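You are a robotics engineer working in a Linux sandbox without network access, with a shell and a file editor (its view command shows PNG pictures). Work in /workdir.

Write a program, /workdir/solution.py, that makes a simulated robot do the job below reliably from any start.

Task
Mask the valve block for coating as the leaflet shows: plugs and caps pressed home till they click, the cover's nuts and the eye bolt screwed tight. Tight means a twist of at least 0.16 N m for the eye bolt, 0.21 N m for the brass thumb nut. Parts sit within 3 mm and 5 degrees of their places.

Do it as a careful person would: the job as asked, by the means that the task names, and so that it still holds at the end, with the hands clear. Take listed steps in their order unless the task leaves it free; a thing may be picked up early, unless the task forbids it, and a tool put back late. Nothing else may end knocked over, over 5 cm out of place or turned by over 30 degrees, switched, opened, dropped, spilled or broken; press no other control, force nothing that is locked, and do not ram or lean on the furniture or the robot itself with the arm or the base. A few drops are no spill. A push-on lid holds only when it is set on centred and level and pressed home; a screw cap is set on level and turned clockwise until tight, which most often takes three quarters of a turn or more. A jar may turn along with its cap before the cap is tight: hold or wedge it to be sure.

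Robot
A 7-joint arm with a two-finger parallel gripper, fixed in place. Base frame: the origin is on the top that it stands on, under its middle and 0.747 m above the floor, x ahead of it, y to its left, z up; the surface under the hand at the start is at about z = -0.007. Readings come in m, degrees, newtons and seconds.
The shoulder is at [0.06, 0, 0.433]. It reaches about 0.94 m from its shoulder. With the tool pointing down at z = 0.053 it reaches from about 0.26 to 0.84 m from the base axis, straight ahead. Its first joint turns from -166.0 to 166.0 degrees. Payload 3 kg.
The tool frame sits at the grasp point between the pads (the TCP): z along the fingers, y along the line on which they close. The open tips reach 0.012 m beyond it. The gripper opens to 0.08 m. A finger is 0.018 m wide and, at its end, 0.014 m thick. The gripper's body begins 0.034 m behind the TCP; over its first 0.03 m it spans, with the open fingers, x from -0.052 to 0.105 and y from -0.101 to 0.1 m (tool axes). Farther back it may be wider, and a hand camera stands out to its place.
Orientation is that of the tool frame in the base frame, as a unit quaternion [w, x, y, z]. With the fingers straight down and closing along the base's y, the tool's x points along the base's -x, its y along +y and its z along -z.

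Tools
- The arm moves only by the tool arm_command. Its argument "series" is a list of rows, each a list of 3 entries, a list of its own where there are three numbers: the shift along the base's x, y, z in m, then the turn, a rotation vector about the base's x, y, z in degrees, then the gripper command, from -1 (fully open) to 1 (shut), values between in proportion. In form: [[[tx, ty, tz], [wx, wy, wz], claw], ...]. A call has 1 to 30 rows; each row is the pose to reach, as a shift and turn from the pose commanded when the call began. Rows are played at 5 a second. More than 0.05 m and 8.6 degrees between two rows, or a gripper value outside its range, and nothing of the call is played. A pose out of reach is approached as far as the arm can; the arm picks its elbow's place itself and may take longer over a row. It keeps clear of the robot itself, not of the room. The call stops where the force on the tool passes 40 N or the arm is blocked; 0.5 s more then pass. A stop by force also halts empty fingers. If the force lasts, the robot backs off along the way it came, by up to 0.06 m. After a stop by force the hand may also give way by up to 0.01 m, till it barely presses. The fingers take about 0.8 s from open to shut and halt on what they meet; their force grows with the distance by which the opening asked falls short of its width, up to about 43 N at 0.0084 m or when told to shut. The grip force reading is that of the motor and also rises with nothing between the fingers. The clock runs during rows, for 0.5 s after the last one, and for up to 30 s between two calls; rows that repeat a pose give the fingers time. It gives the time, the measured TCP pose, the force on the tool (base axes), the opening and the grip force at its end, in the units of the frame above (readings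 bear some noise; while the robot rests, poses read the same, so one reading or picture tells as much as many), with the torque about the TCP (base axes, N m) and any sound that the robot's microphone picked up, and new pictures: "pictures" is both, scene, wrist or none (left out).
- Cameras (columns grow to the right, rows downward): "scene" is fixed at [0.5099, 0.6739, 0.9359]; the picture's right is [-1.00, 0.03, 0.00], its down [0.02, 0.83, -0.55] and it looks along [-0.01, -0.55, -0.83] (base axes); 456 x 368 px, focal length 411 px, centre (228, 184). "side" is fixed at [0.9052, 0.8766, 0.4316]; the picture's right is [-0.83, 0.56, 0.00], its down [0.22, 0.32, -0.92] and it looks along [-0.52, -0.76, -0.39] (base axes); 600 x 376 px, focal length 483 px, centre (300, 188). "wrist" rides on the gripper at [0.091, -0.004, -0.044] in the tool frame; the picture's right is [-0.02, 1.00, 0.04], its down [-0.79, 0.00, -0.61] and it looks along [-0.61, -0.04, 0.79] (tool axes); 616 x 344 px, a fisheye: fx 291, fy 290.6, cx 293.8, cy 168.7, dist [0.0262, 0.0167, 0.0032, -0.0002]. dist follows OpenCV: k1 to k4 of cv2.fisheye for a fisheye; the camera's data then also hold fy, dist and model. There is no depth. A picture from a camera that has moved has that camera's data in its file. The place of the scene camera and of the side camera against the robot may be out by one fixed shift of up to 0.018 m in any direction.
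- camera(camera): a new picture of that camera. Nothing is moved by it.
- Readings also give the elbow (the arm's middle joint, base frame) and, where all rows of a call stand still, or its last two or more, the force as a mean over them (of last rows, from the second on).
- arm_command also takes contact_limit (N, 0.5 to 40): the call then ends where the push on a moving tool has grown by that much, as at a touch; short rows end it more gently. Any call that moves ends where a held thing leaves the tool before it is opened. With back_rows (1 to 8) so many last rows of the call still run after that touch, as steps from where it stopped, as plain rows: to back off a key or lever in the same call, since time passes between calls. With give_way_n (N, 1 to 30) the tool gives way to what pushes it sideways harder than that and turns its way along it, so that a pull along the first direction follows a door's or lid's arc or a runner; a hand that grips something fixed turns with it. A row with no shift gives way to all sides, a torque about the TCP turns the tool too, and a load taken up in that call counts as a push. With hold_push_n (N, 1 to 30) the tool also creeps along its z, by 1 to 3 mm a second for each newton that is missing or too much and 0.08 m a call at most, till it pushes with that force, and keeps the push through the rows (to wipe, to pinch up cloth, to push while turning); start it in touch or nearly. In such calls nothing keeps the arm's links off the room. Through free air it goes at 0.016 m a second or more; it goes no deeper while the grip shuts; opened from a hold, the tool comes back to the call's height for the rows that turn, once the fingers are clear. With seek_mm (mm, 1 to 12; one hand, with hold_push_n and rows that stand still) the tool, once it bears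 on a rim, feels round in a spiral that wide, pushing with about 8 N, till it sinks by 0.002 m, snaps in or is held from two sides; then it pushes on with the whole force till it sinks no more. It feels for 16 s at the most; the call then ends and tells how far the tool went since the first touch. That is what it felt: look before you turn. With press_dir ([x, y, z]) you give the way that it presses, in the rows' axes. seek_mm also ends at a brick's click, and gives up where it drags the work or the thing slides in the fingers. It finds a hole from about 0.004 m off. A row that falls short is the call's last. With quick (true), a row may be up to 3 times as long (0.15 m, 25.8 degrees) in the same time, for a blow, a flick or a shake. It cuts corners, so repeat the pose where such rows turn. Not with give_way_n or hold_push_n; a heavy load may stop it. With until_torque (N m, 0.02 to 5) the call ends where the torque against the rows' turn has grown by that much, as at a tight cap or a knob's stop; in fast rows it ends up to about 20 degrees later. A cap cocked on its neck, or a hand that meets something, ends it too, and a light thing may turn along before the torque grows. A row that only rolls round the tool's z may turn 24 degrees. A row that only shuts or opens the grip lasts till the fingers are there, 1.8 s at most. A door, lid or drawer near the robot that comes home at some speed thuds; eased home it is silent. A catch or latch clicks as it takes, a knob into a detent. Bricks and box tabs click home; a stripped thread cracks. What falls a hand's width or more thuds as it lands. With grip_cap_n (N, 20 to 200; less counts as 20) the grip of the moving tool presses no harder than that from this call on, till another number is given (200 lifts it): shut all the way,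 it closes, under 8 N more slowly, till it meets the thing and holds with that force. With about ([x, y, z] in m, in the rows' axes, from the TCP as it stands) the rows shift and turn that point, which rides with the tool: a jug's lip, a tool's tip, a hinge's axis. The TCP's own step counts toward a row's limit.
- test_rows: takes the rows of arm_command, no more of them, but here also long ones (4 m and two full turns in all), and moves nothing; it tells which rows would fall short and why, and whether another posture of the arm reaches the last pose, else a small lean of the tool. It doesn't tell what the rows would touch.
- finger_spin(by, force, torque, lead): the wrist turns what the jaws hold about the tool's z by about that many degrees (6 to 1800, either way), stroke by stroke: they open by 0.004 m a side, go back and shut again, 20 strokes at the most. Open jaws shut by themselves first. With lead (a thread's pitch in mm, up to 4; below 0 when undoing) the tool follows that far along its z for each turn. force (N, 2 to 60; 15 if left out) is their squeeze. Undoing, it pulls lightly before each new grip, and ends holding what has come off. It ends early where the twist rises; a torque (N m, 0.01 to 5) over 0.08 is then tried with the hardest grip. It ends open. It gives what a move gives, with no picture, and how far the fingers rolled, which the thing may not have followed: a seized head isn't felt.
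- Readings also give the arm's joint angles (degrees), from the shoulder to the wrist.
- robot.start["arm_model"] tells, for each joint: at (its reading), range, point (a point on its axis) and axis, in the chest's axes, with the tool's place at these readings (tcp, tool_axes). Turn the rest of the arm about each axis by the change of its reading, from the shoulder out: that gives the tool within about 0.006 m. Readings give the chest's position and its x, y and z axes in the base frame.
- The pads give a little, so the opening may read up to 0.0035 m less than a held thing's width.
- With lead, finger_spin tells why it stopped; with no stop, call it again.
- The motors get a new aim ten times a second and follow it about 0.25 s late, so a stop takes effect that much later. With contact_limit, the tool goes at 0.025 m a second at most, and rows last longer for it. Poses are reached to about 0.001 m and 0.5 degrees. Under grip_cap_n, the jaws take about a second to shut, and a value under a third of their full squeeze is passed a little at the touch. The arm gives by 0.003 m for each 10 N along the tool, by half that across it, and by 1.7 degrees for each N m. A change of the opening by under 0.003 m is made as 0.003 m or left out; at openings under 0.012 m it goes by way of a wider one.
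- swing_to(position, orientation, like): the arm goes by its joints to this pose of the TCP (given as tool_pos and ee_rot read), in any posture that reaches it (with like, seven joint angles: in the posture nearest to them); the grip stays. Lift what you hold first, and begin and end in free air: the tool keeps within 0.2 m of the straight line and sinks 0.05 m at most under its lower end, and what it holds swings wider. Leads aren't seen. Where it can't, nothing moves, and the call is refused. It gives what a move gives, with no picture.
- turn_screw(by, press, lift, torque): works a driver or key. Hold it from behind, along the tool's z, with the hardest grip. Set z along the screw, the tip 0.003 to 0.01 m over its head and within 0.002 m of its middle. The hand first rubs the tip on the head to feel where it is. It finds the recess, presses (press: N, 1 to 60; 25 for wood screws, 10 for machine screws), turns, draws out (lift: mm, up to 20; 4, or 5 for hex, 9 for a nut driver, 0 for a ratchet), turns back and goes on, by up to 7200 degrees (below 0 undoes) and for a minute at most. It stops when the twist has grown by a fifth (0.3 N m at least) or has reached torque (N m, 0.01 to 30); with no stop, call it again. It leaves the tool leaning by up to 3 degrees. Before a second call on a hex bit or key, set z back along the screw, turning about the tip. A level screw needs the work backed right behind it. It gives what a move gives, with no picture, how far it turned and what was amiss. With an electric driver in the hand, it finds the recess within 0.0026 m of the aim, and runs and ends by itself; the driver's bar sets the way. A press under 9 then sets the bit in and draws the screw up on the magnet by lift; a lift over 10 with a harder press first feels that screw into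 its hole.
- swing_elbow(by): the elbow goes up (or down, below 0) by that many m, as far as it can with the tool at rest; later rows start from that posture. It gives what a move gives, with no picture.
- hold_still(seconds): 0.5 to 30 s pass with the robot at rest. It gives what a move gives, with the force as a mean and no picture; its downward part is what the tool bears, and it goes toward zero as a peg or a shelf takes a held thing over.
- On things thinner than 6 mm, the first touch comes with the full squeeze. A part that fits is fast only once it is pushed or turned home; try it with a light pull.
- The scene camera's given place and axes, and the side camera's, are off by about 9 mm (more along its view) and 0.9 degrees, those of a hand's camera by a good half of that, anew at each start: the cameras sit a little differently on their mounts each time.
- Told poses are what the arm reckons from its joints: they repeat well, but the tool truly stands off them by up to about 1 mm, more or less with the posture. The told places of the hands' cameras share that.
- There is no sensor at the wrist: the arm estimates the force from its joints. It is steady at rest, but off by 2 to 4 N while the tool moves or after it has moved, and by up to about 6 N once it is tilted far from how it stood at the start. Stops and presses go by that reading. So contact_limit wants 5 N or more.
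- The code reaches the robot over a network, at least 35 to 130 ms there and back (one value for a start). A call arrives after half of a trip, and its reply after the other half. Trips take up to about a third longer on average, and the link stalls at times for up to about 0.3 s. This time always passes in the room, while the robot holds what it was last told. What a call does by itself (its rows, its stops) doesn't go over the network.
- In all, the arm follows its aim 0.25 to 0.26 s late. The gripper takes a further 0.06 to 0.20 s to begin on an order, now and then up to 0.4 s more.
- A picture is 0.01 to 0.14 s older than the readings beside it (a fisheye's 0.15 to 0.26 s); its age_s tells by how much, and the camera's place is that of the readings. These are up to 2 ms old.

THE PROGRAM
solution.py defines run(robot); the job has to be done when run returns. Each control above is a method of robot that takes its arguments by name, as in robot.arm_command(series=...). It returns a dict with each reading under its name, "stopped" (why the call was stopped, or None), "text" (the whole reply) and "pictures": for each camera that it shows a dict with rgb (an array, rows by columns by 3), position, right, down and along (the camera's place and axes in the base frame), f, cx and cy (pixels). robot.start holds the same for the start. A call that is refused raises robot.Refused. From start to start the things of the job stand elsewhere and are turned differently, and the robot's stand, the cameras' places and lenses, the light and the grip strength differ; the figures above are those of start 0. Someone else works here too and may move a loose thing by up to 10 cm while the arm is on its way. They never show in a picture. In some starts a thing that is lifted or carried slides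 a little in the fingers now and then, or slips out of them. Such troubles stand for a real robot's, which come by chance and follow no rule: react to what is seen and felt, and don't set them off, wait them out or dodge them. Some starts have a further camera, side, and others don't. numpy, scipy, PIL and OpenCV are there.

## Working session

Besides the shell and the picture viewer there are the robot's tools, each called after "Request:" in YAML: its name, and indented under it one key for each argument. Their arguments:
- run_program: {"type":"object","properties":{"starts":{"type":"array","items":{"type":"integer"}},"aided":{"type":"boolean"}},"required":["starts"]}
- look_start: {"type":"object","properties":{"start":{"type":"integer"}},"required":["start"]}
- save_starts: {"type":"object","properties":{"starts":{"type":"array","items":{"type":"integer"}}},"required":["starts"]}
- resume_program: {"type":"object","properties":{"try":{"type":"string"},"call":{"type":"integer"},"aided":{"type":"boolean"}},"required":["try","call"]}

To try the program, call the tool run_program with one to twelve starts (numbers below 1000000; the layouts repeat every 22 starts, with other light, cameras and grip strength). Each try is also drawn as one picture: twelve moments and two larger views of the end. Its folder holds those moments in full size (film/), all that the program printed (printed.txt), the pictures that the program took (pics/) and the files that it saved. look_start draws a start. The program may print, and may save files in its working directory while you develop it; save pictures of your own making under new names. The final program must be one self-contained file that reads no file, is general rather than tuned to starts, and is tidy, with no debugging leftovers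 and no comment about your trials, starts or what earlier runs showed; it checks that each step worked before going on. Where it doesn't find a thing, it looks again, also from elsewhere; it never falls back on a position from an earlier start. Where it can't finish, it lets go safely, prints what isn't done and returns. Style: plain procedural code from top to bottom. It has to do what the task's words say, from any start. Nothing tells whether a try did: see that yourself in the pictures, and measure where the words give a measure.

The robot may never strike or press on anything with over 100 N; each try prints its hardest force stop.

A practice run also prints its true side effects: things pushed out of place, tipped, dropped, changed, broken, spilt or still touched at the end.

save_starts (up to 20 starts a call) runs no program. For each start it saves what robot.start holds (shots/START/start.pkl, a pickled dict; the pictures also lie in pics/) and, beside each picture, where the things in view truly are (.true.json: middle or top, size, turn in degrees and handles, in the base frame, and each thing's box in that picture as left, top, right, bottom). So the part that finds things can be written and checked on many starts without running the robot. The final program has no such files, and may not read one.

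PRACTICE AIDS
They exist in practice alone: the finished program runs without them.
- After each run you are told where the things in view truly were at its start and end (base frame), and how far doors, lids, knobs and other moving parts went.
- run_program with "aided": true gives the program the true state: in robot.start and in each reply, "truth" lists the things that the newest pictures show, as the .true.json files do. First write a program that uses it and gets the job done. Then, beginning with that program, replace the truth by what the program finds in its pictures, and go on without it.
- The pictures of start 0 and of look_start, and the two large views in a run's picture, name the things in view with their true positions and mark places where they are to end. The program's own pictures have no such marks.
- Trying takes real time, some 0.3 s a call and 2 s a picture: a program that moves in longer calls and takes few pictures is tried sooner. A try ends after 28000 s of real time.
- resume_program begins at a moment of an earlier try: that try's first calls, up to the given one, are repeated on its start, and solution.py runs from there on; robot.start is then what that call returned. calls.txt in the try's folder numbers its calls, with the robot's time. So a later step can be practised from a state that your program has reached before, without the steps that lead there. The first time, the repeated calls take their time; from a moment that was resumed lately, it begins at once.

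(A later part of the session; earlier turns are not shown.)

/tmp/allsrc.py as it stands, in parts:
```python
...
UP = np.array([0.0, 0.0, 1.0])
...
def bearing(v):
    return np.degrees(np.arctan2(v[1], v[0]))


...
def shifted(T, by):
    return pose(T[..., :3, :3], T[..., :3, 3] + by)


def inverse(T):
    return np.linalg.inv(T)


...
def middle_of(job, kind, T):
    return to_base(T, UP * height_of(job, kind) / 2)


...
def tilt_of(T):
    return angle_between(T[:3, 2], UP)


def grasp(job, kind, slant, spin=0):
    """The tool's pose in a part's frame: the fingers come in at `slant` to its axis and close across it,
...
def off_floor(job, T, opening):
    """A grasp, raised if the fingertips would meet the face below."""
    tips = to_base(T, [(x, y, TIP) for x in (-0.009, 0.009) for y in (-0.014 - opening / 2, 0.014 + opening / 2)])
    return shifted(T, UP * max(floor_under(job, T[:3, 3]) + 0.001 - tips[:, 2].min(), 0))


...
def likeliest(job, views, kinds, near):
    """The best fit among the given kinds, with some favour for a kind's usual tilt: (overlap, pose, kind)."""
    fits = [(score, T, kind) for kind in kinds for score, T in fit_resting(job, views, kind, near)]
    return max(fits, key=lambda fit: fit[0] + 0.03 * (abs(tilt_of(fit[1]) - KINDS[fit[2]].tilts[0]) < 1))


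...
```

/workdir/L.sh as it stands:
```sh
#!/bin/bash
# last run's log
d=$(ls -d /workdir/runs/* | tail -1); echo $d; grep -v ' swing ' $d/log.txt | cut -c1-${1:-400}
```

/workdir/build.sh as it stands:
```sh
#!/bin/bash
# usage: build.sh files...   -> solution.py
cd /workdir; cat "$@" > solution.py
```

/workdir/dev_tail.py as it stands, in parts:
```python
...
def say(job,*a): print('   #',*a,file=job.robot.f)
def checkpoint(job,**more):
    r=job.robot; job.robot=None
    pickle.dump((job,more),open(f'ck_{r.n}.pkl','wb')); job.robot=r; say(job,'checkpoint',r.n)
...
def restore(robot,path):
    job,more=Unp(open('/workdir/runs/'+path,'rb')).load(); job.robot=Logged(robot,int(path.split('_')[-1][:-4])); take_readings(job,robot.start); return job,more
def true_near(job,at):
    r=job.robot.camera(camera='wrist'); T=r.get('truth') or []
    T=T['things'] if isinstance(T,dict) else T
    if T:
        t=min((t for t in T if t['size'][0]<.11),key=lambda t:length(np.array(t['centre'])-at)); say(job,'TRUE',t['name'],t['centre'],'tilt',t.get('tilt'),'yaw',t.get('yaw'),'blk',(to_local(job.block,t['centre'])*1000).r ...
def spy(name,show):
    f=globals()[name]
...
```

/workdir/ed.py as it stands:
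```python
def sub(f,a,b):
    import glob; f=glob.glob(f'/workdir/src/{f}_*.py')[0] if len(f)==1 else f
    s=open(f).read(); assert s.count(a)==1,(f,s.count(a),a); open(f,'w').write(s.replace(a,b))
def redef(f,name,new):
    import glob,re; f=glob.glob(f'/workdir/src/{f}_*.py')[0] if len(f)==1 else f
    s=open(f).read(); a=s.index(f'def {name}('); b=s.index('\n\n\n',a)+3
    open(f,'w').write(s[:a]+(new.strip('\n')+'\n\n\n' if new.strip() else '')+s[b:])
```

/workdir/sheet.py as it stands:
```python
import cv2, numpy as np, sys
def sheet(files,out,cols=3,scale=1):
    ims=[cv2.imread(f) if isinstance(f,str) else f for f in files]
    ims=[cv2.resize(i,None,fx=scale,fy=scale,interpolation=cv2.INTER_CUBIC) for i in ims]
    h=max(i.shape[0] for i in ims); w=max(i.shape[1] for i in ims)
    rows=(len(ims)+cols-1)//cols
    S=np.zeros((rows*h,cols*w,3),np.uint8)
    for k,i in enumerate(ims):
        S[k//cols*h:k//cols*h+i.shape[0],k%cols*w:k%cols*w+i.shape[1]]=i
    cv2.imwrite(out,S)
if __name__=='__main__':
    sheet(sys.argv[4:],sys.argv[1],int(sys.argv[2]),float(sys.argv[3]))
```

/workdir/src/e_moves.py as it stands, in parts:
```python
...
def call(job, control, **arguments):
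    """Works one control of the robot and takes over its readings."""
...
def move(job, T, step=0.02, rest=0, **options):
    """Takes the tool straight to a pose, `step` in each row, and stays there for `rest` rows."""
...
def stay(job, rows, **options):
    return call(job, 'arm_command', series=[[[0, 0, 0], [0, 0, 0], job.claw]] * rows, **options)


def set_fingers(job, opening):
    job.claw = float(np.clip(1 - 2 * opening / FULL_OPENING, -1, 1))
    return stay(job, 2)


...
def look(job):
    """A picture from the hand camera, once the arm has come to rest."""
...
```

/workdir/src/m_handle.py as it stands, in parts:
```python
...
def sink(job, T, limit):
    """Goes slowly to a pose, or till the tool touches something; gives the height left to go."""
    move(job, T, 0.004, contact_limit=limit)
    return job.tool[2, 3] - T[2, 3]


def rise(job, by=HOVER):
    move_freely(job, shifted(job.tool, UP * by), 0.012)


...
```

```bash
cd /workdir; sed -i 's/ls -dt \/workdir\/runs\/\* | head -1/ls -d \/workdir\/runs\/* | tail -1/' L.sh; ./L.sh 200 | grep -E '#|heard|REF|stop|\[0.0, 0.0, -2.0\]' | grep -vE 'likeliest|inspect|pick$|lay_down' | sed 's/stopped in row.*/STOP/; s/arm_c {.*}//'
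```

```text
   # mouth_darkness 0.05 angle 40 call 101
   # refit 0.99 [ 0.1  0.3 -0.7]
   # shift_part
   # mouth_darkness 0.7 angle 135 call 122
   # refit 0.98 [-0.4  0.6  1. ]
   # TRUE yellow stud cap [0.411, 0.157, 0.041] tilt 90 yaw -116.0 blk [  60.1 -126.2    9.3]
   # expect [0.411  0.1568 0.0413] 0.0139
   # checkpoint 134
141 181.1  [0.5074, 0.1622, 0.0524] F [-1.9, 2.6, 0.9] M 0.22 o 0.0149 5.9 STOP
   # set_in 7.638300608073592e-05
   # TRUE yellow stud cap [0.509, 0.155, 0.046] tilt 1 yaw 86.0 blk [ 13.  -40.2  14.3]
143 182.2  [0.5074, 0.1626, 0.0517] F [-2.2, 2.5, 4.4] M 0.15 o 0.0149 6.7
144 183.1  [0.5074, 0.1627, 0.0508] F [-3.8, 1.9, 7.9] M 0.14 o 0.0149 6.9
145 184.1  [0.5072, 0.1627, 0.0489] F [-3.6, 1.8, 8.1] M 0.13 o 0.0149 6.2
146 185.0  [0.5071, 0.1629, 0.046] F [-2.2, 2.7, 5.0] M 0.11 o 0.0143 3.1
   # TRUE yellow stud cap [0.509, 0.155, 0.046] tilt 0 yaw 78.0 blk [ 13.  -40.2  14.3]
   # TRUE yellow stud cap [0.509, 0.155, 0.046] tilt 0 yaw 77.0 blk [ 13.  -40.2  14.3]
   # mouth_darkness 0.51 angle 132 call 169
   # refit 0.99 [-0.   0.2  0.7]
   # shift_part
   # mouth_darkness -0.0 angle 135 call 187
   # refit 0.98 [1.  1.4 0.7]
   # TRUE yellow stud cap [0.491, 0.3, 0.041] tilt 88 yaw 168.0 blk [-103.7 -128.1    9.3]
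   # expect [0.4911 0.3004 0.0407] 0.0137
   # checkpoint 199
206 263.1  [0.4579, 0.0778, 0.0589] F [-1.4, 2.6, 1.5] M 0.29 o 0.0137 2.6 STOP
   # set_in 0.00756696369894112
   # TRUE yellow stud cap [0.46, 0.069, 0.059] tilt 4 yaw 77.0 blk [112.  -39.8  27.3]
208 264.1  [0.4579, 0.0779, 0.0569] F [-1.8, 3.0, 1.4] M 0.28 o 0.0141 5.4
209 265.0  [0.4577, 0.0783, 0.0548] F [-2.0, 3.1, 1.5] M 0.27 o 0.0141 5.7
210 265.9  [0.4576, 0.0782, 0.0526] F [-1.5, 2.8, 1.5] M 0.21 o 0.0141 5.8
   # TRUE yellow stud cap [0.46, 0.069, 0.053] tilt 4 yaw 77.0 blk [112.  -39.8  21.3]
   # TRUE yellow stud cap [0.46, 0.07, 0.046] tilt 0 yaw 81.0 blk [111.1 -40.3  14.3]
   # refit 0.94 [-0.8  0.3 -1.6]
   # shift_part
   # refit 0.92 [ 0.4 -0.3 -0.4]
   # shift_part
   # refit 0.95 [0.2 0.5 0.4]
   # TRUE blue masking plug [0.491, 0.287, 0.043] tilt 83 yaw -155.0 blk [ -92.5 -121.6   11.3]
   # expect [0.4911 0.2896 0.0424] 0.0097
   # checkpoint 280
287 376.7  [0.4725, 0.0886, 0.0614] F [0.2, -0.3, -1.7] M 0.16 o 0.0097 42.6 STOP
   # set_in 0.012986603656304396
   # TRUE blue masking plug [0.477, 0.097, 0.046] tilt 20 yaw -131.0 blk [ 79.2 -39.1  14.3]
289 377.7  [0.4724, 0.0884, 0.0613] F [-1.5, -0.4, 4.0] M 0.14 o 0.0097 42.7
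290 378.6  [0.4724, 0.0883, 0.0612] F [-2.9, -2.2, 10.4] M 0.14 o 0.0097 43.5
291 379.6  [0.4723, 0.0878, 0.0612] F [-4.5, -2.5, 16.6] M 0.14 o 0.0097 43.0
292 380.5  [0.4718, 0.0863, 0.06] F [-8.0, -5.0, 19.7] M 0.13 o 0.0097 43.2
293 381.4  [0.4712, 0.0849, 0.0584] F [-8.8, -7.3, 21.4] M 0.1 o 0.0097 42.9
294 382.4  [0.4706, 0.0833, 0.0565] F [-11.1, -10.9, 21.7] M 0.14 o 0.0097 43.0
295 383.3  [0.4702, 0.0827, 0.0546] F [-11.4, -13.1, 23.6] M 0.13 o 0.0097 42.4
   # TRUE blue masking plug [0.476, 0.093, 0.043] tilt 37 yaw -132.0 blk [ 83.2 -37.9  11.3]
   # TRUE blue masking plug [0.475, 0.092, 0.042] tilt 45 yaw -134.0 blk [ 84.6 -38.3  10.3]
   # refit 0.98 [ 0.3  0.3 -0.3]
   # shift_part
   # refit 0.95 [-0.1  0.5  0.7]
   # TRUE green masking plug [0.487, 0.29, 0.041] tilt 97 yaw 159.0 blk [ -93.1 -126.6    9.3]
   # expect [0.4876 0.2903 0.0411] 0.0097
   # checkpoint 341
348 453.6  [0.4923, 0.1158, 0.0509] F [-0.7, -1.5, -0.6] M 0.07 o 0.0103 42.9 STOP
   # set_in 0.0010729145109581346
   # TRUE green masking plug [0.494, 0.126, 0.038] tilt 0 yaw -135.0 blk [ 45.6 -38.8   6.3]
350 454.6  [0.4924, 0.1158, 0.0508] F [-1.8, -1.5, 4.6] M 0.07 o 0.0103 42.5
351 455.6  [0.4924, 0.1158, 0.0507] F [-3.7, -1.7, 10.7] M 0.1 o 0.0103 42.7
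352 456.5  [0.4925, 0.1157, 0.0506] F [-5.6, -1.7, 17.1] M 0.12 o 0.0103 43.4
353 457.4  [0.4921, 0.1153, 0.0494] F [-7.4, -1.2, 19.4] M 0.2 o 0.0103 42.7 heard: snap
   # TRUE green masking plug [0.494, 0.126, 0.037] tilt 0 yaw -135.0 blk [ 45.6 -38.8   5.3]
   # TRUE green masking plug [0.494, 0.126, 0.037] tilt 0 yaw -135.0 blk [ 45.6 -38.8   5.3]
```

```bash
cd /workdir && awk '$1==216,$1==282' runs/024_start0/log.txt | sed 's/stopped in row.*/STOP/; s/ F \[.*\] M [-0-9.]*//' | grep -v swing | cut -c1-140; ls runs/024_start0/pics/*.png | sed 's/.*\///;s/_wrist.png//' | tr '\n' ' '; grep camera runs/024_start0/calls.txt | awk '$1>93{printf "%s ",$1}'
```

```text
112 117 122 128 142 146 152 159 160 166 169 174 179 180 186 190 195 199 203 216 219 225 231 232 238 241 245 249 250 256 261 268 282 288 292 304 307 312 319 320 325 328 337 341 342 347 350 355 368 372 377 383 384 390 393 398 402 403 97 101 106 118 122 127 133 134 139 142 147 151 152 157 161 165 169 173 184 187 192 198 199 204 207 211 215 216 221 226 232 245 250 254 265 268 273 279 280 285 288 296 300 301 306 309 313 326 329 334 340 341 346 349 354 358 359 
```

```bash
cd /workdir && sed -n '/^217 /,/^281 /p' runs/024_start0/log.txt | sed 's/stopped in row.*/STOP/; s/ F \[.*\] M [-0-9.]*//' | grep -v swing | cut -c1-140; python3 - <<'E'
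import cv2
from sheet import sheet
sheet([cv2.imread(f'runs/024_start0/pics/{n}_wrist.png')[60:320,170:430] for n in (256,261,268,282,288,292,304,307,312,319)],'v/a.png',5,1.1)
E
```

```text
   # likeliest 1 blue 0.93 tilt 102 [0.396, -0.001, 0.002]
   # likeliest 2 blue 0.9 tilt 102 [0.396, -0.001, 0.002]
   # inspect
227 290.0 arm_c {'rows': (2, [0, 0, 0], 0.0, 0.3)} [0.3814, -0.002, 0.076] o 0.0281 0.1
   # refit 0.94 [-0.8  0.3 -1.6]
233 298.1 arm_c {'rows': (1, [-1.0, 0.4, -15.0], 1.7, 0.3)} [0.403, -0.0048, 0.0395] o 0.0281 0.1
234 300.1 arm_c {'contact_limit': 9, 'rows': (7, [0.3, 0.0, -25.5], 0.2, 0.3)} [0.4034, -0.005, 0.0131] o 0.0281 0.1
235 301.4 arm_c {'rows': (2, [0, 0, 0], 0.0, 1.0)} [0.4034, -0.005, 0.0132] o 0.0093 43.1
236 302.8 arm_c {'rows': (4, [0.0, 0.0, 40.0], 0.0, 1.0)} [0.4028, -0.0049, 0.0539] o 0.0093 43.5
   # pick
240 314.3 arm_c {'contact_limit': 7, 'rows': (10, [0.1, 0.2, -39.8], 0.3, 1.0)} [0.5323, 0.3382, 0.0144] o 0.0095 42.7
241 315.4 arm_c {'rows': (2, [0, 0, 0], 0.0, 0.54)} [0.5323, 0.3382, 0.0141] o 0.0184 0.2
242 316.8 arm_c {'rows': (4, [0.0, 0.0, 40.0], 0.0, 0.54)} [0.5325, 0.3383, 0.0534] o 0.0184 0.0
   # lay_down
   # shift_part
   # likeliest 1 blue 0.94 tilt 102 [0.538, 0.332, 0.002]
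   # likeliest 2 blue 0.92 tilt 102 [0.539, 0.332, 0.002]
   # inspect
251 328.8 arm_c {'rows': (2, [0, 0, 0], 0.0, 0.33)} [0.5237, 0.3367, 0.076] o 0.0266 0.1
   # refit 0.92 [ 0.4 -0.3 -0.4]
255 332.2 arm_c {'rows': (1, [0.5, -0.3, -14.9], 0.6, 0.33)} [0.5322, 0.3379, 0.0318] o 0.0266 0.1
256 334.1 arm_c {'contact_limit': 9, 'rows': (7, [-0.5, -0.2, -25.4], 0.1, 0.33)} [0.5317, 0.3379, 0.0064] o 0.0266 0.1
257 335.4 arm_c {'rows': (2, [0, 0, 0], 0.0, 1.0)} [0.5316, 0.3378, 0.0063] o 0.0097 43.0
258 336.8 arm_c {'rows': (4, [0.0, 0.0, 40.0], 0.0, 1.0)} [0.5308, 0.3371, 0.0462] o 0.0097 43.3
   # pick
260 341.7 arm_c {'contact_limit': 7, 'rows': (10, [-0.0, -0.1, -39.9], 0.2, 1.0)} [0.4922, 0.2979, 0.0071] o 0.0097 43.3
261 342.8 arm_c {'rows': (2, [0, 0, 0], 0.0, 0.53)} [0.4922, 0.298, 0.0072] o 0.0187 0.1
262 344.1 arm_c {'rows': (4, [0.0, 0.0, 40.0], 0.0, 0.53)} [0.4926, 0.2977, 0.047] o 0.0187 0.1
   # lay_down
   # shift_part
   # likeliest 1 blue 0.94 tilt 102 [0.491, 0.29, 0.002]
   # likeliest 2 blue 0.94 tilt 102 [0.491, 0.289, 0.002]
   # inspect
269 353.2 arm_c {'rows': (2, [0, 0, 0], 0.0, 0.33)} [0.4678, 0.2871, 0.0736] o 0.0268 0.0
   # refit 0.95 [0.2 0.5 0.4]
274 359.9 arm_c {'rows': (1, [0.0, 0.2, -14.8], 0.6, 0.33)} [0.4928, 0.3033, 0.0343] o 0.0268 0.0
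275 361.9 arm_c {'contact_limit': 9, 'rows': (7, [0.1, -0.0, -25.1], 0.4, 0.33)} [0.4933, 0.303, 0.009] o 0.0268 0.1
276 363.0 arm_c {'rows': (2, [0, 0, 0], 0.0, 1.0)} [0.4931, 0.303, 0.0089] o 0.0097 42.9
277 364.4 arm_c {'rows': (4, [0.0, 0.0, 40.0], 0.0, 1.0)} [0.4928, 0.3026, 0.0492] o 0.0097 42.7
   # pick
   # TRUE blue masking plug [0.491, 0.287, 0.043] tilt 83 yaw -155.0 blk [ -92.5 -121.6   11.3]
   # expect [0.4911 0.2896 0.0424] 0.0097
   # checkpoint 280
```

View /workdir/v/a.png

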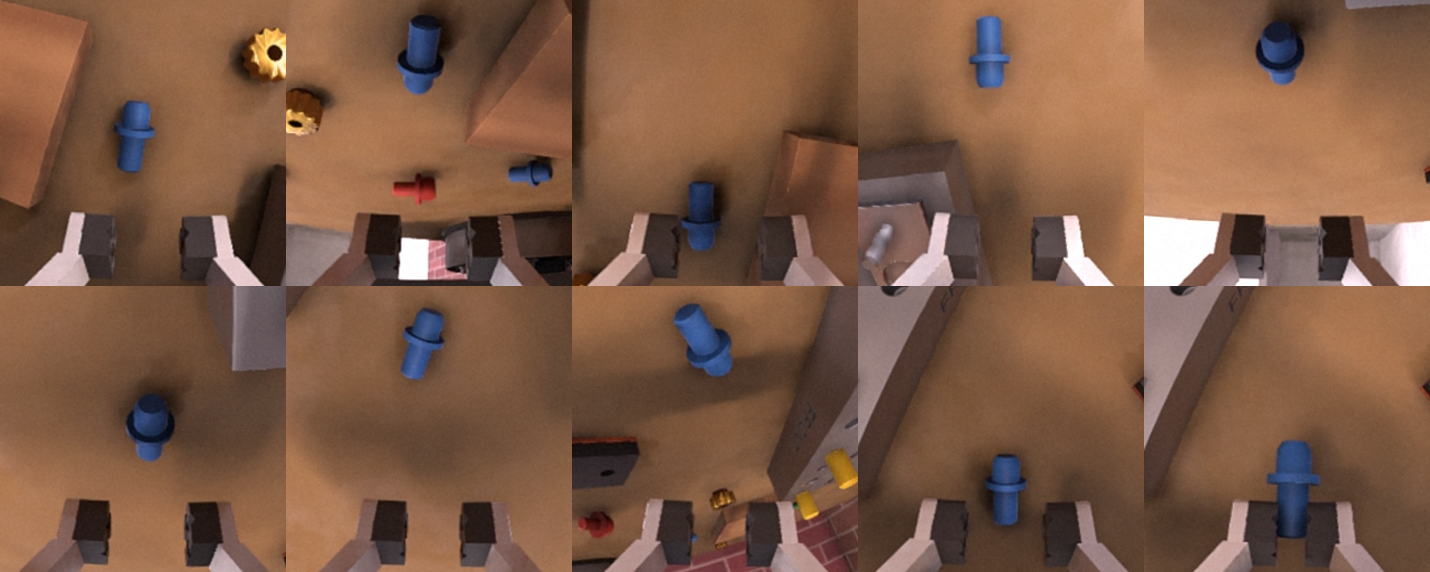

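```bash
cd /workdir && python3 - <<'E'
from ed import *
sub('dev_tail.py',".round(1))\ndef spy",".round(1)); return t\ndef spy")
E
cat > m7.py <<'E'
def run(robot):
    job,_=restore(robot,'024_start0/ck_280.pkl'); part=job.held; job.claw=.33
    T0=job.tool.copy(); true_near(job,job.tool[:3,3]); say(job,job.in_hand)
    set_fingers(job,0); true_near(job,job.tool[:3,3]); rise(job,.01); true_near(job,job.tool[:3,3]); rise(job,.03); true_near(job,job.tool[:3,3])
    sink(job,T0,7); set_fingers(job,.027); true_near(job,job.tool[:3,3]); rise(job); job.held=None
    for pitch,d in ((53,0),(53,.002),(53,.004),(53,.006),(47,0),(47,.002),(47,.004),(41,0),(41,.002),(41,.004),(53,0),(53,-.001)):
        v=look(job); s,T,_=likeliest(job,[v],['blue'],part.at); part.at=middle_of(job,'blue',T)
        G=T@grasp(job,'blue',tilt_of(T)-pitch); P=shifted(off_floor(job,G,.027),UP*d)
        move(job,shifted(P,UP*.025)); move(job,P,.006); set_fingers(job,0); rise(job,.01)
        say(job,'TEST',pitch,d,'line offset',round(1000*(inverse(T)@P)[1,3],1),job.opening); true_near(job,job.tool[:3,3])
        sink(job,P,7); set_fingers(job,.027); rise(job)
E
./build.sh src/*.py dev_tail.py m7.py
```

```text
(no output)
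```

Request:
resume_program:
  try: "024_start0"
  call: 275
  aided: true

```text
start 0: the program ran to its end; ended at 483 s after 131 calls; force stops 0; side effects: none; picture: runs/025_start0/film.png
truly, at the start (base frame, m): flange cover middle [0.372, 0.278, -0.001], turned -148.0 degrees; red masking plug middle [0.263, 0.058, 0.006], turned -105.0 degrees; red masking plug middle [0.301, 0.184, 0.006], turned -90.0 degrees; blue masking plug middle [0.396, -0.001, 0.002], turned -71.0 degrees; blue masking plug middle [0.535, -0.034, 0.002], turned 147.0 degrees; blue masking plug middle [0.257, -0.032, 0.002], turned 137.0 degrees; green masking plug middle [0.401, -0.2, 0.001], turned -160.0 degrees; green masking plug middle [0.237, -0.189, 0.0], turned -33.0 degrees; yellow stud cap middle [0.352, -0.276, 0.001], turned -134.0 degrees; yellow stud cap middle [0.814, 0.333, 0.001], turned 55.0 degrees; yellow stud cap middle [0.497, 0.243, 0.001], turned 54.0 degrees; yellow stud cap middle [0.478, 0.362, 0.001], turned 35.0 degrees; brass thumb nut middle [0.381, 0.076, 0.002], turned 30.0 degrees; brass thumb nut middle [0.197, -0.25, 0.002], turned 51.0 degrees; eye bolt middle [0.473, -0.091, 0.001], turned 8.0 degrees; valve block middle [0.551, 0.147, 0.027], turned -120.0 degrees
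truly, at the end (base frame, m): flange cover middle [0.372, 0.278, -0.001], turned -148.0 degrees; red masking plug middle [0.263, 0.058, 0.006], turned -105.0 degrees; red masking plug middle [0.301, 0.184, 0.006], turned -90.0 degrees; blue masking plug middle [0.501, 0.292, 0.002], turned 16.0 degrees; blue masking plug middle [0.535, -0.034, 0.002], turned 147.0 degrees; blue masking plug middle [0.257, -0.032, 0.002], turned 137.0 degrees; green masking plug middle [0.401, -0.2, 0.001], turned -160.0 degrees; green masking plug middle [0.237, -0.189, 0.0], turned -33.0 degrees; yellow stud cap middle [0.352, -0.276, 0.001], turned -134.0 degrees; yellow stud cap middle [0.814, 0.333, 0.001], turned 55.0 degrees; yellow stud cap middle [0.509, 0.155, 0.046], turned 77.0 degrees; yellow stud cap middle [0.46, 0.07, 0.046], turned 81.0 degrees; brass thumb nut middle [0.381, 0.076, 0.002], turned 30.0 degrees; brass thumb nut middle [0.197, -0.25, 0.002], turned 51.0 degrees; eye bolt middle [0.568, 0.17, 0.053], turned -155.0 degrees; valve block middle [0.55, 0.147, 0.027], turned -120.0 degrees
```

```bash
cd /workdir; ./L.sh 200 | grep -E '#|heard|REF|^ \[' | sed 's/stopped in row.*/STOP/; s/arm_c {.*}//; s/ blk.*//; s/blue masking plug//'; python3 - <<'E'
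import cv2,glob
from sheet import sheet
f=sorted(glob.glob('runs/025_start0/pics/*.png'))
sheet([cv2.imread(n)[180:320,225:385] for n in f[:3]]+[cv2.imread('runs/014_start0/pics/096_wrist.png')[200:340,225:385]],'v/a.png',2,3.5)
E
```

```text
   # TRUE  [0.491, 0.29, 0.002] tilt 102 yaw 125.0
   # [[ 0.      0.5807 -0.8141  0.0172]
 [ 1.      0.     -0.      0.    ]
 [ 0.     -0.8141 -0.5807  0.0238]
 [ 0.      0.      0.      1.    ]]
   # TRUE  [0.491, 0.287, 0.003] tilt 83 yaw -155.0
   # TRUE  [0.491, 0.287, 0.014] tilt 83 yaw -155.0
   # TRUE  [0.491, 0.287, 0.044] tilt 83 yaw -155.0
   # TRUE  [0.491, 0.29, 0.002] tilt 102 yaw 125.0
   # likeliest 1 blue 0.95 tilt 102 [0.491, 0.29, 0.002]
   # TEST 53 0 line offset 9.4 0.0097
   # TRUE  [0.492, 0.287, 0.013] tilt 83 yaw -96.0
   # likeliest 1 blue 0.94 tilt 102 [0.497, 0.29, 0.002]
   # TEST 53 0.002 line offset 11.3 0.0099
   # TRUE  [0.496, 0.29, 0.012] tilt 98 yaw 12.0
   # likeliest 1 blue 0.95 tilt 102 [0.497, 0.29, 0.002]
   # TEST 53 0.004 line offset 13.3 0.0095
   # TRUE  [0.496, 0.289, 0.012] tilt 102 yaw 17.0
   # likeliest 1 blue 0.95 tilt 102 [0.497, 0.29, 0.002]
   # TEST 53 0.006 line offset 15.2 0.0095
   # TRUE  [0.497, 0.29, 0.011] tilt 102 yaw 17.0
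   # likeliest 1 blue 0.95 tilt 102 [0.498, 0.291, 0.002]
   # TEST 47 0 line offset 9.6 0.0097
   # TRUE  [0.498, 0.288, 0.013] tilt 81 yaw -14.0
   # likeliest 1 blue 0.95 tilt 102 [0.499, 0.292, 0.002]
   # TEST 47 0.002 line offset 11.6 0.0096
   # TRUE  [0.498, 0.291, 0.012] tilt 98 yaw 11.0
   # likeliest 1 blue 0.95 tilt 102 [0.499, 0.292, 0.002]
   # TEST 47 0.004 line offset 13.5 0.0095
   # TRUE  [0.499, 0.293, 0.012] tilt 100 yaw 13.0
   # likeliest 1 blue 0.95 tilt 102 [0.499, 0.293, 0.002]
   # TEST 41 0 line offset 9.7 0.0097
   # TRUE  [0.499, 0.289, 0.013] tilt 82 yaw -14.0
   # likeliest 1 blue 0.94 tilt 102 [0.499, 0.292, 0.002]
   # TEST 41 0.002 line offset 11.6 0.0093
   # TRUE  [0.5, 0.288, 0.012] tilt 94 yaw 6.0
   # likeliest 1 blue 0.94 tilt 102 [0.5, 0.291, 0.002]
   # TEST 41 0.004 line offset 13.6 0.0095
   # TRUE  [0.5, 0.29, 0.011] tilt 98 yaw 11.0
   # likeliest 1 blue 0.95 tilt 102 [0.501, 0.291, 0.002]
   # TEST 53 0 line offset 9.4 0.0099
   # TRUE  [0.501, 0.288, 0.013] tilt 90 yaw -1.0
   # likeliest 1 blue 0.95 tilt 102 [0.501, 0.291, 0.002]
   # TEST 53 -0.001 line offset 8.4 0.0097
   # TRUE  [0.501, 0.288, 0.012] tilt 91 yaw 0.0
```

View /workdir/v/a.png

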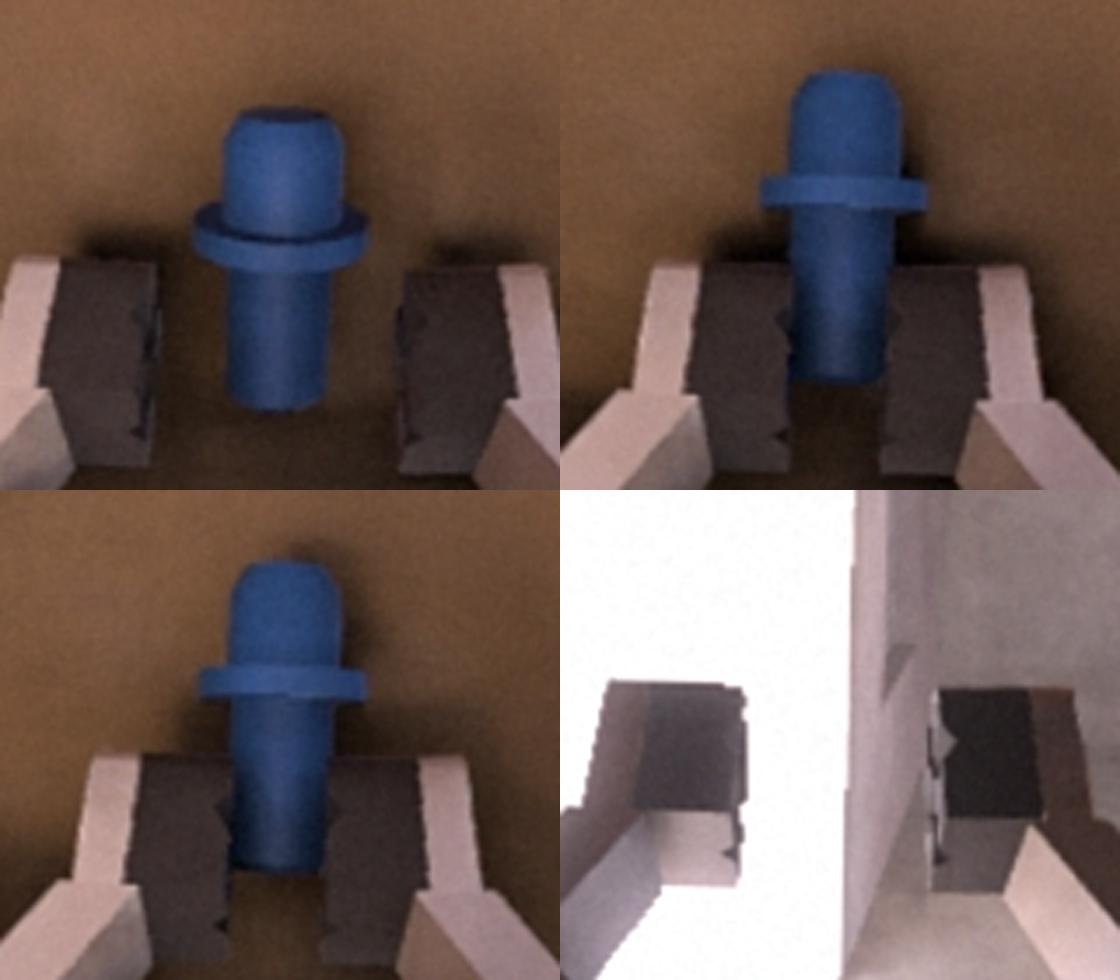

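```bash
cd /workdir
cat >> dev_tail.py <<'E'
def slim(v): return dict(vars(v),rgb=np.uint8(v.rgb),log=None,free=v.free>.5)
E
cat > m7.py <<'E'
def run(robot):
    job,_=restore(robot,'024_start0/ck_280.pkl'); part=job.held; job.claw=.33; D=[]
    rise(job); job.held=None; H=bearing(-job.tool[:,0])
    for pitch,d,fw,mode in ((53,0,0,'cap'),(53,0,0,'open'),(53,0,0,'slow'),(53,0,.002,'hard'),(53,0,-.002,'hard'),(45,0,0,'cap'),(45,0,0,'slow'),(45,0,.002,'hard'),(45,.003,.002,'hard'),(35,0,0,'hard'),(35,0,0,'cap'),(35,.002,0,'hard'),(25,0,0,'hard'),(15,0,0,'hard')):
        v=look(job); s,T,_=likeliest(job,[v],['blue'],part.at); part.at=middle_of(job,'blue',T)
        G=T@shifted(grasp(job,'blue',tilt_of(T)-pitch),-UP*fw); P=shifted(off_floor(job,G,.027),UP*d)
        move(job,shifted(P,UP*.025)); move(job,P,.006); a=look(job)
        if mode=='cap': job.claw=1; stay(job,2,grip_cap_n=20)
        elif mode=='open': set_fingers(job,.0098)
        elif mode=='slow':
            call(job,'arm_command',series=[[[0,0,0],[0,0,0],1-o/.04] for o in (.018,.0125,.009,.006,.003,0)]); job.claw=1
        else: set_fingers(job,0)
        b=look(job); tb=job.tool; rise(job,.01); c=look(job)
        say(job,'TEST',pitch,d,fw,mode,'line offset',round(1000*(inverse(T)@P)[1,3],1),job.opening); t=true_near(job,job.tool[:3,3]); D.append((T,slim(a),slim(b),slim(c),tb,job.tool,t))
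        sink(job,P,7); job.claw=.33; stay(job,2,grip_cap_n=200); rise(job)
    checkpoint(job,D=D)
E
./build.sh src/*.py dev_tail.py m7.py
```

```text
(no output)
```

Request:
resume_program:
  try: "024_start0"
  call: 275
  aided: true

```text
start 0: the program ran to its end; ended at 542 s after 225 calls; force stops 0; side effects: none; picture: runs/026_start0/film.png
truly, at the start (base frame, m): flange cover middle [0.372, 0.278, -0.001], turned -148.0 degrees; red masking plug middle [0.263, 0.058, 0.006], turned -105.0 degrees; red masking plug middle [0.301, 0.184, 0.006], turned -90.0 degrees; blue masking plug middle [0.396, -0.001, 0.002], turned -71.0 degrees; blue masking plug middle [0.535, -0.034, 0.002], turned 147.0 degrees; blue masking plug middle [0.257, -0.032, 0.002], turned 137.0 degrees; green masking plug middle [0.401, -0.2, 0.001], turned -160.0 degrees; green masking plug middle [0.237, -0.189, 0.0], turned -33.0 degrees; yellow stud cap middle [0.352, -0.276, 0.001], turned -134.0 degrees; yellow stud cap middle [0.814, 0.333, 0.001], turned 55.0 degrees; yellow stud cap middle [0.497, 0.243, 0.001], turned 54.0 degrees; yellow stud cap middle [0.478, 0.362, 0.001], turned 35.0 degrees; brass thumb nut middle [0.381, 0.076, 0.002], turned 30.0 degrees; brass thumb nut middle [0.197, -0.25, 0.002], turned 51.0 degrees; eye bolt middle [0.473, -0.091, 0.001], turned 8.0 degrees; valve block middle [0.551, 0.147, 0.027], turned -120.0 degrees
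truly, at the end (base frame, m): flange cover middle [0.372, 0.278, -0.001], turned -148.0 degrees; red masking plug middle [0.263, 0.058, 0.006], turned -105.0 degrees; red masking plug middle [0.301, 0.184, 0.006], turned -90.0 degrees; blue masking plug middle [0.489, 0.286, 0.002], turned 155.0 degrees; blue masking plug middle [0.535, -0.034, 0.002], turned 147.0 degrees; green masking plug middle [0.401, -0.2, 0.001], turned -160.0 degrees; yellow stud cap middle [0.352, -0.276, 0.001], turned -134.0 degrees; yellow stud cap middle [0.814, 0.333, 0.001], turned 55.0 degrees; yellow stud cap middle [0.509, 0.155, 0.046], turned 77.0 degrees; yellow stud cap middle [0.46, 0.07, 0.046], turned 81.0 degrees; brass thumb nut middle [0.381, 0.076, 0.002], turned 30.0 degrees; brass thumb nut middle [0.197, -0.25, 0.002], turned 51.0 degrees; eye bolt middle [0.568, 0.17, 0.053], turned -155.0 degrees; valve block middle [0.55, 0.147, 0.027], turned -120.0 degrees; plug holder middle [0.328, -0.096, 0.004], turned -127.0 degrees; leaflet middle [0.751, -0.063, 0.119], turned -136.0 degrees
```

```bash
cd /workdir; ./L.sh 200 | grep -E '#|heard|REF|^ \[' | sed 's/stopped in row.*/STOP/; s/arm_c {.*}//; s/ blk.*//; s/blue masking plug//; s/likeliest 1 blue//; s/   # //' | paste - - -
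```

```text
 0.94 tilt 102 [0.491, 0.29, 0.002]	TEST 53 0 0 cap line offset 9.4 0.0102	TRUE  [0.491, 0.29, 0.012] tilt 102 yaw 126.0
 0.95 tilt 102 [0.491, 0.289, 0.002]	TEST 53 0 0 open line offset 9.4 0.0103	TRUE  [0.491, 0.286, 0.013] tilt 81 yaw -148.0
 0.95 tilt 102 [0.492, 0.29, 0.002]	TEST 53 0 0 slow line offset 9.4 0.01	TRUE  [0.492, 0.289, 0.012] tilt 97 yaw 142.0
 0.95 tilt 102 [0.492, 0.29, 0.002]	TEST 53 0 0.002 hard line offset 8.9 0.0097	TRUE  [0.491, 0.286, 0.013] tilt 80 yaw -156.0
 0.95 tilt 102 [0.493, 0.29, 0.002]	TEST 53 0 -0.002 hard line offset 9.8 0.0097	TRUE  [0.493, 0.29, 0.012] tilt 102 yaw 125.0
 0.95 tilt 102 [0.493, 0.29, 0.002]	TEST 45 0 0 cap line offset 9.7 0.0103	TRUE  [0.493, 0.289, 0.012] tilt 100 yaw 131.0
 0.96 tilt 102 [0.492, 0.29, 0.002]	TEST 45 0 0 slow line offset 9.7 0.0097	TRUE  [0.491, 0.287, 0.012] tilt 100 yaw 129.0
 0.95 tilt 102 [0.493, 0.287, 0.002]	TEST 45 0 0.002 hard line offset 9.2 0.0097	TRUE  [0.492, 0.281, 0.014] tilt 70 yaw -127.0
 0.95 tilt 102 [0.492, 0.286, 0.002]	TEST 45 0.003 0.002 hard line offset 12.2 0.0097	TRUE  [0.492, 0.284, 0.011] tilt 93 yaw 159.0
 0.95 tilt 102 [0.492, 0.286, 0.002]	TEST 35 0 0 hard line offset 9.6 0.0096	TRUE  [0.492, 0.286, 0.012] tilt 102 yaw 125.0
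 0.94 tilt 102 [0.493, 0.285, 0.002]	TEST 35 0 0 cap line offset 9.6 0.0103	TRUE  [0.494, 0.285, 0.012] tilt 98 yaw 134.0
 0.96 tilt 102 [0.488, 0.286, 0.002]	TEST 35 0.002 0 hard line offset 11.5 0.0096	TRUE  [0.488, 0.284, 0.012] tilt 97 yaw 163.0
 0.94 tilt 102 [0.488, 0.284, 0.002]	TEST 25 0 0 hard line offset 8.9 0.0166	TRUE  [0.488, 0.284, 0.012] tilt 102 yaw 155.0
 0.97 tilt 102 [0.489, 0.285, 0.002]	TEST 15 0 0 hard line offset 7.8 0.0168	TRUE  [0.489, 0.285, 0.013] tilt 101 yaw 157.0
checkpoint 505		
```

```bash
cd /workdir && wc -l src/*.py
```

```text
  118 src/a_head.py
  107 src/b_pictures.py
  113 src/c_arm.py
  150 src/d_space.py
  109 src/e_moves.py
  140 src/f_block.py
   94 src/g_around.py
  147 src/h_parts.py
  117 src/i_fit.py
   94 src/j_survey.py
  150 src/k_grasp.py
   84 src/l_find.py
   98 src/m_handle.py
 1521 total
```

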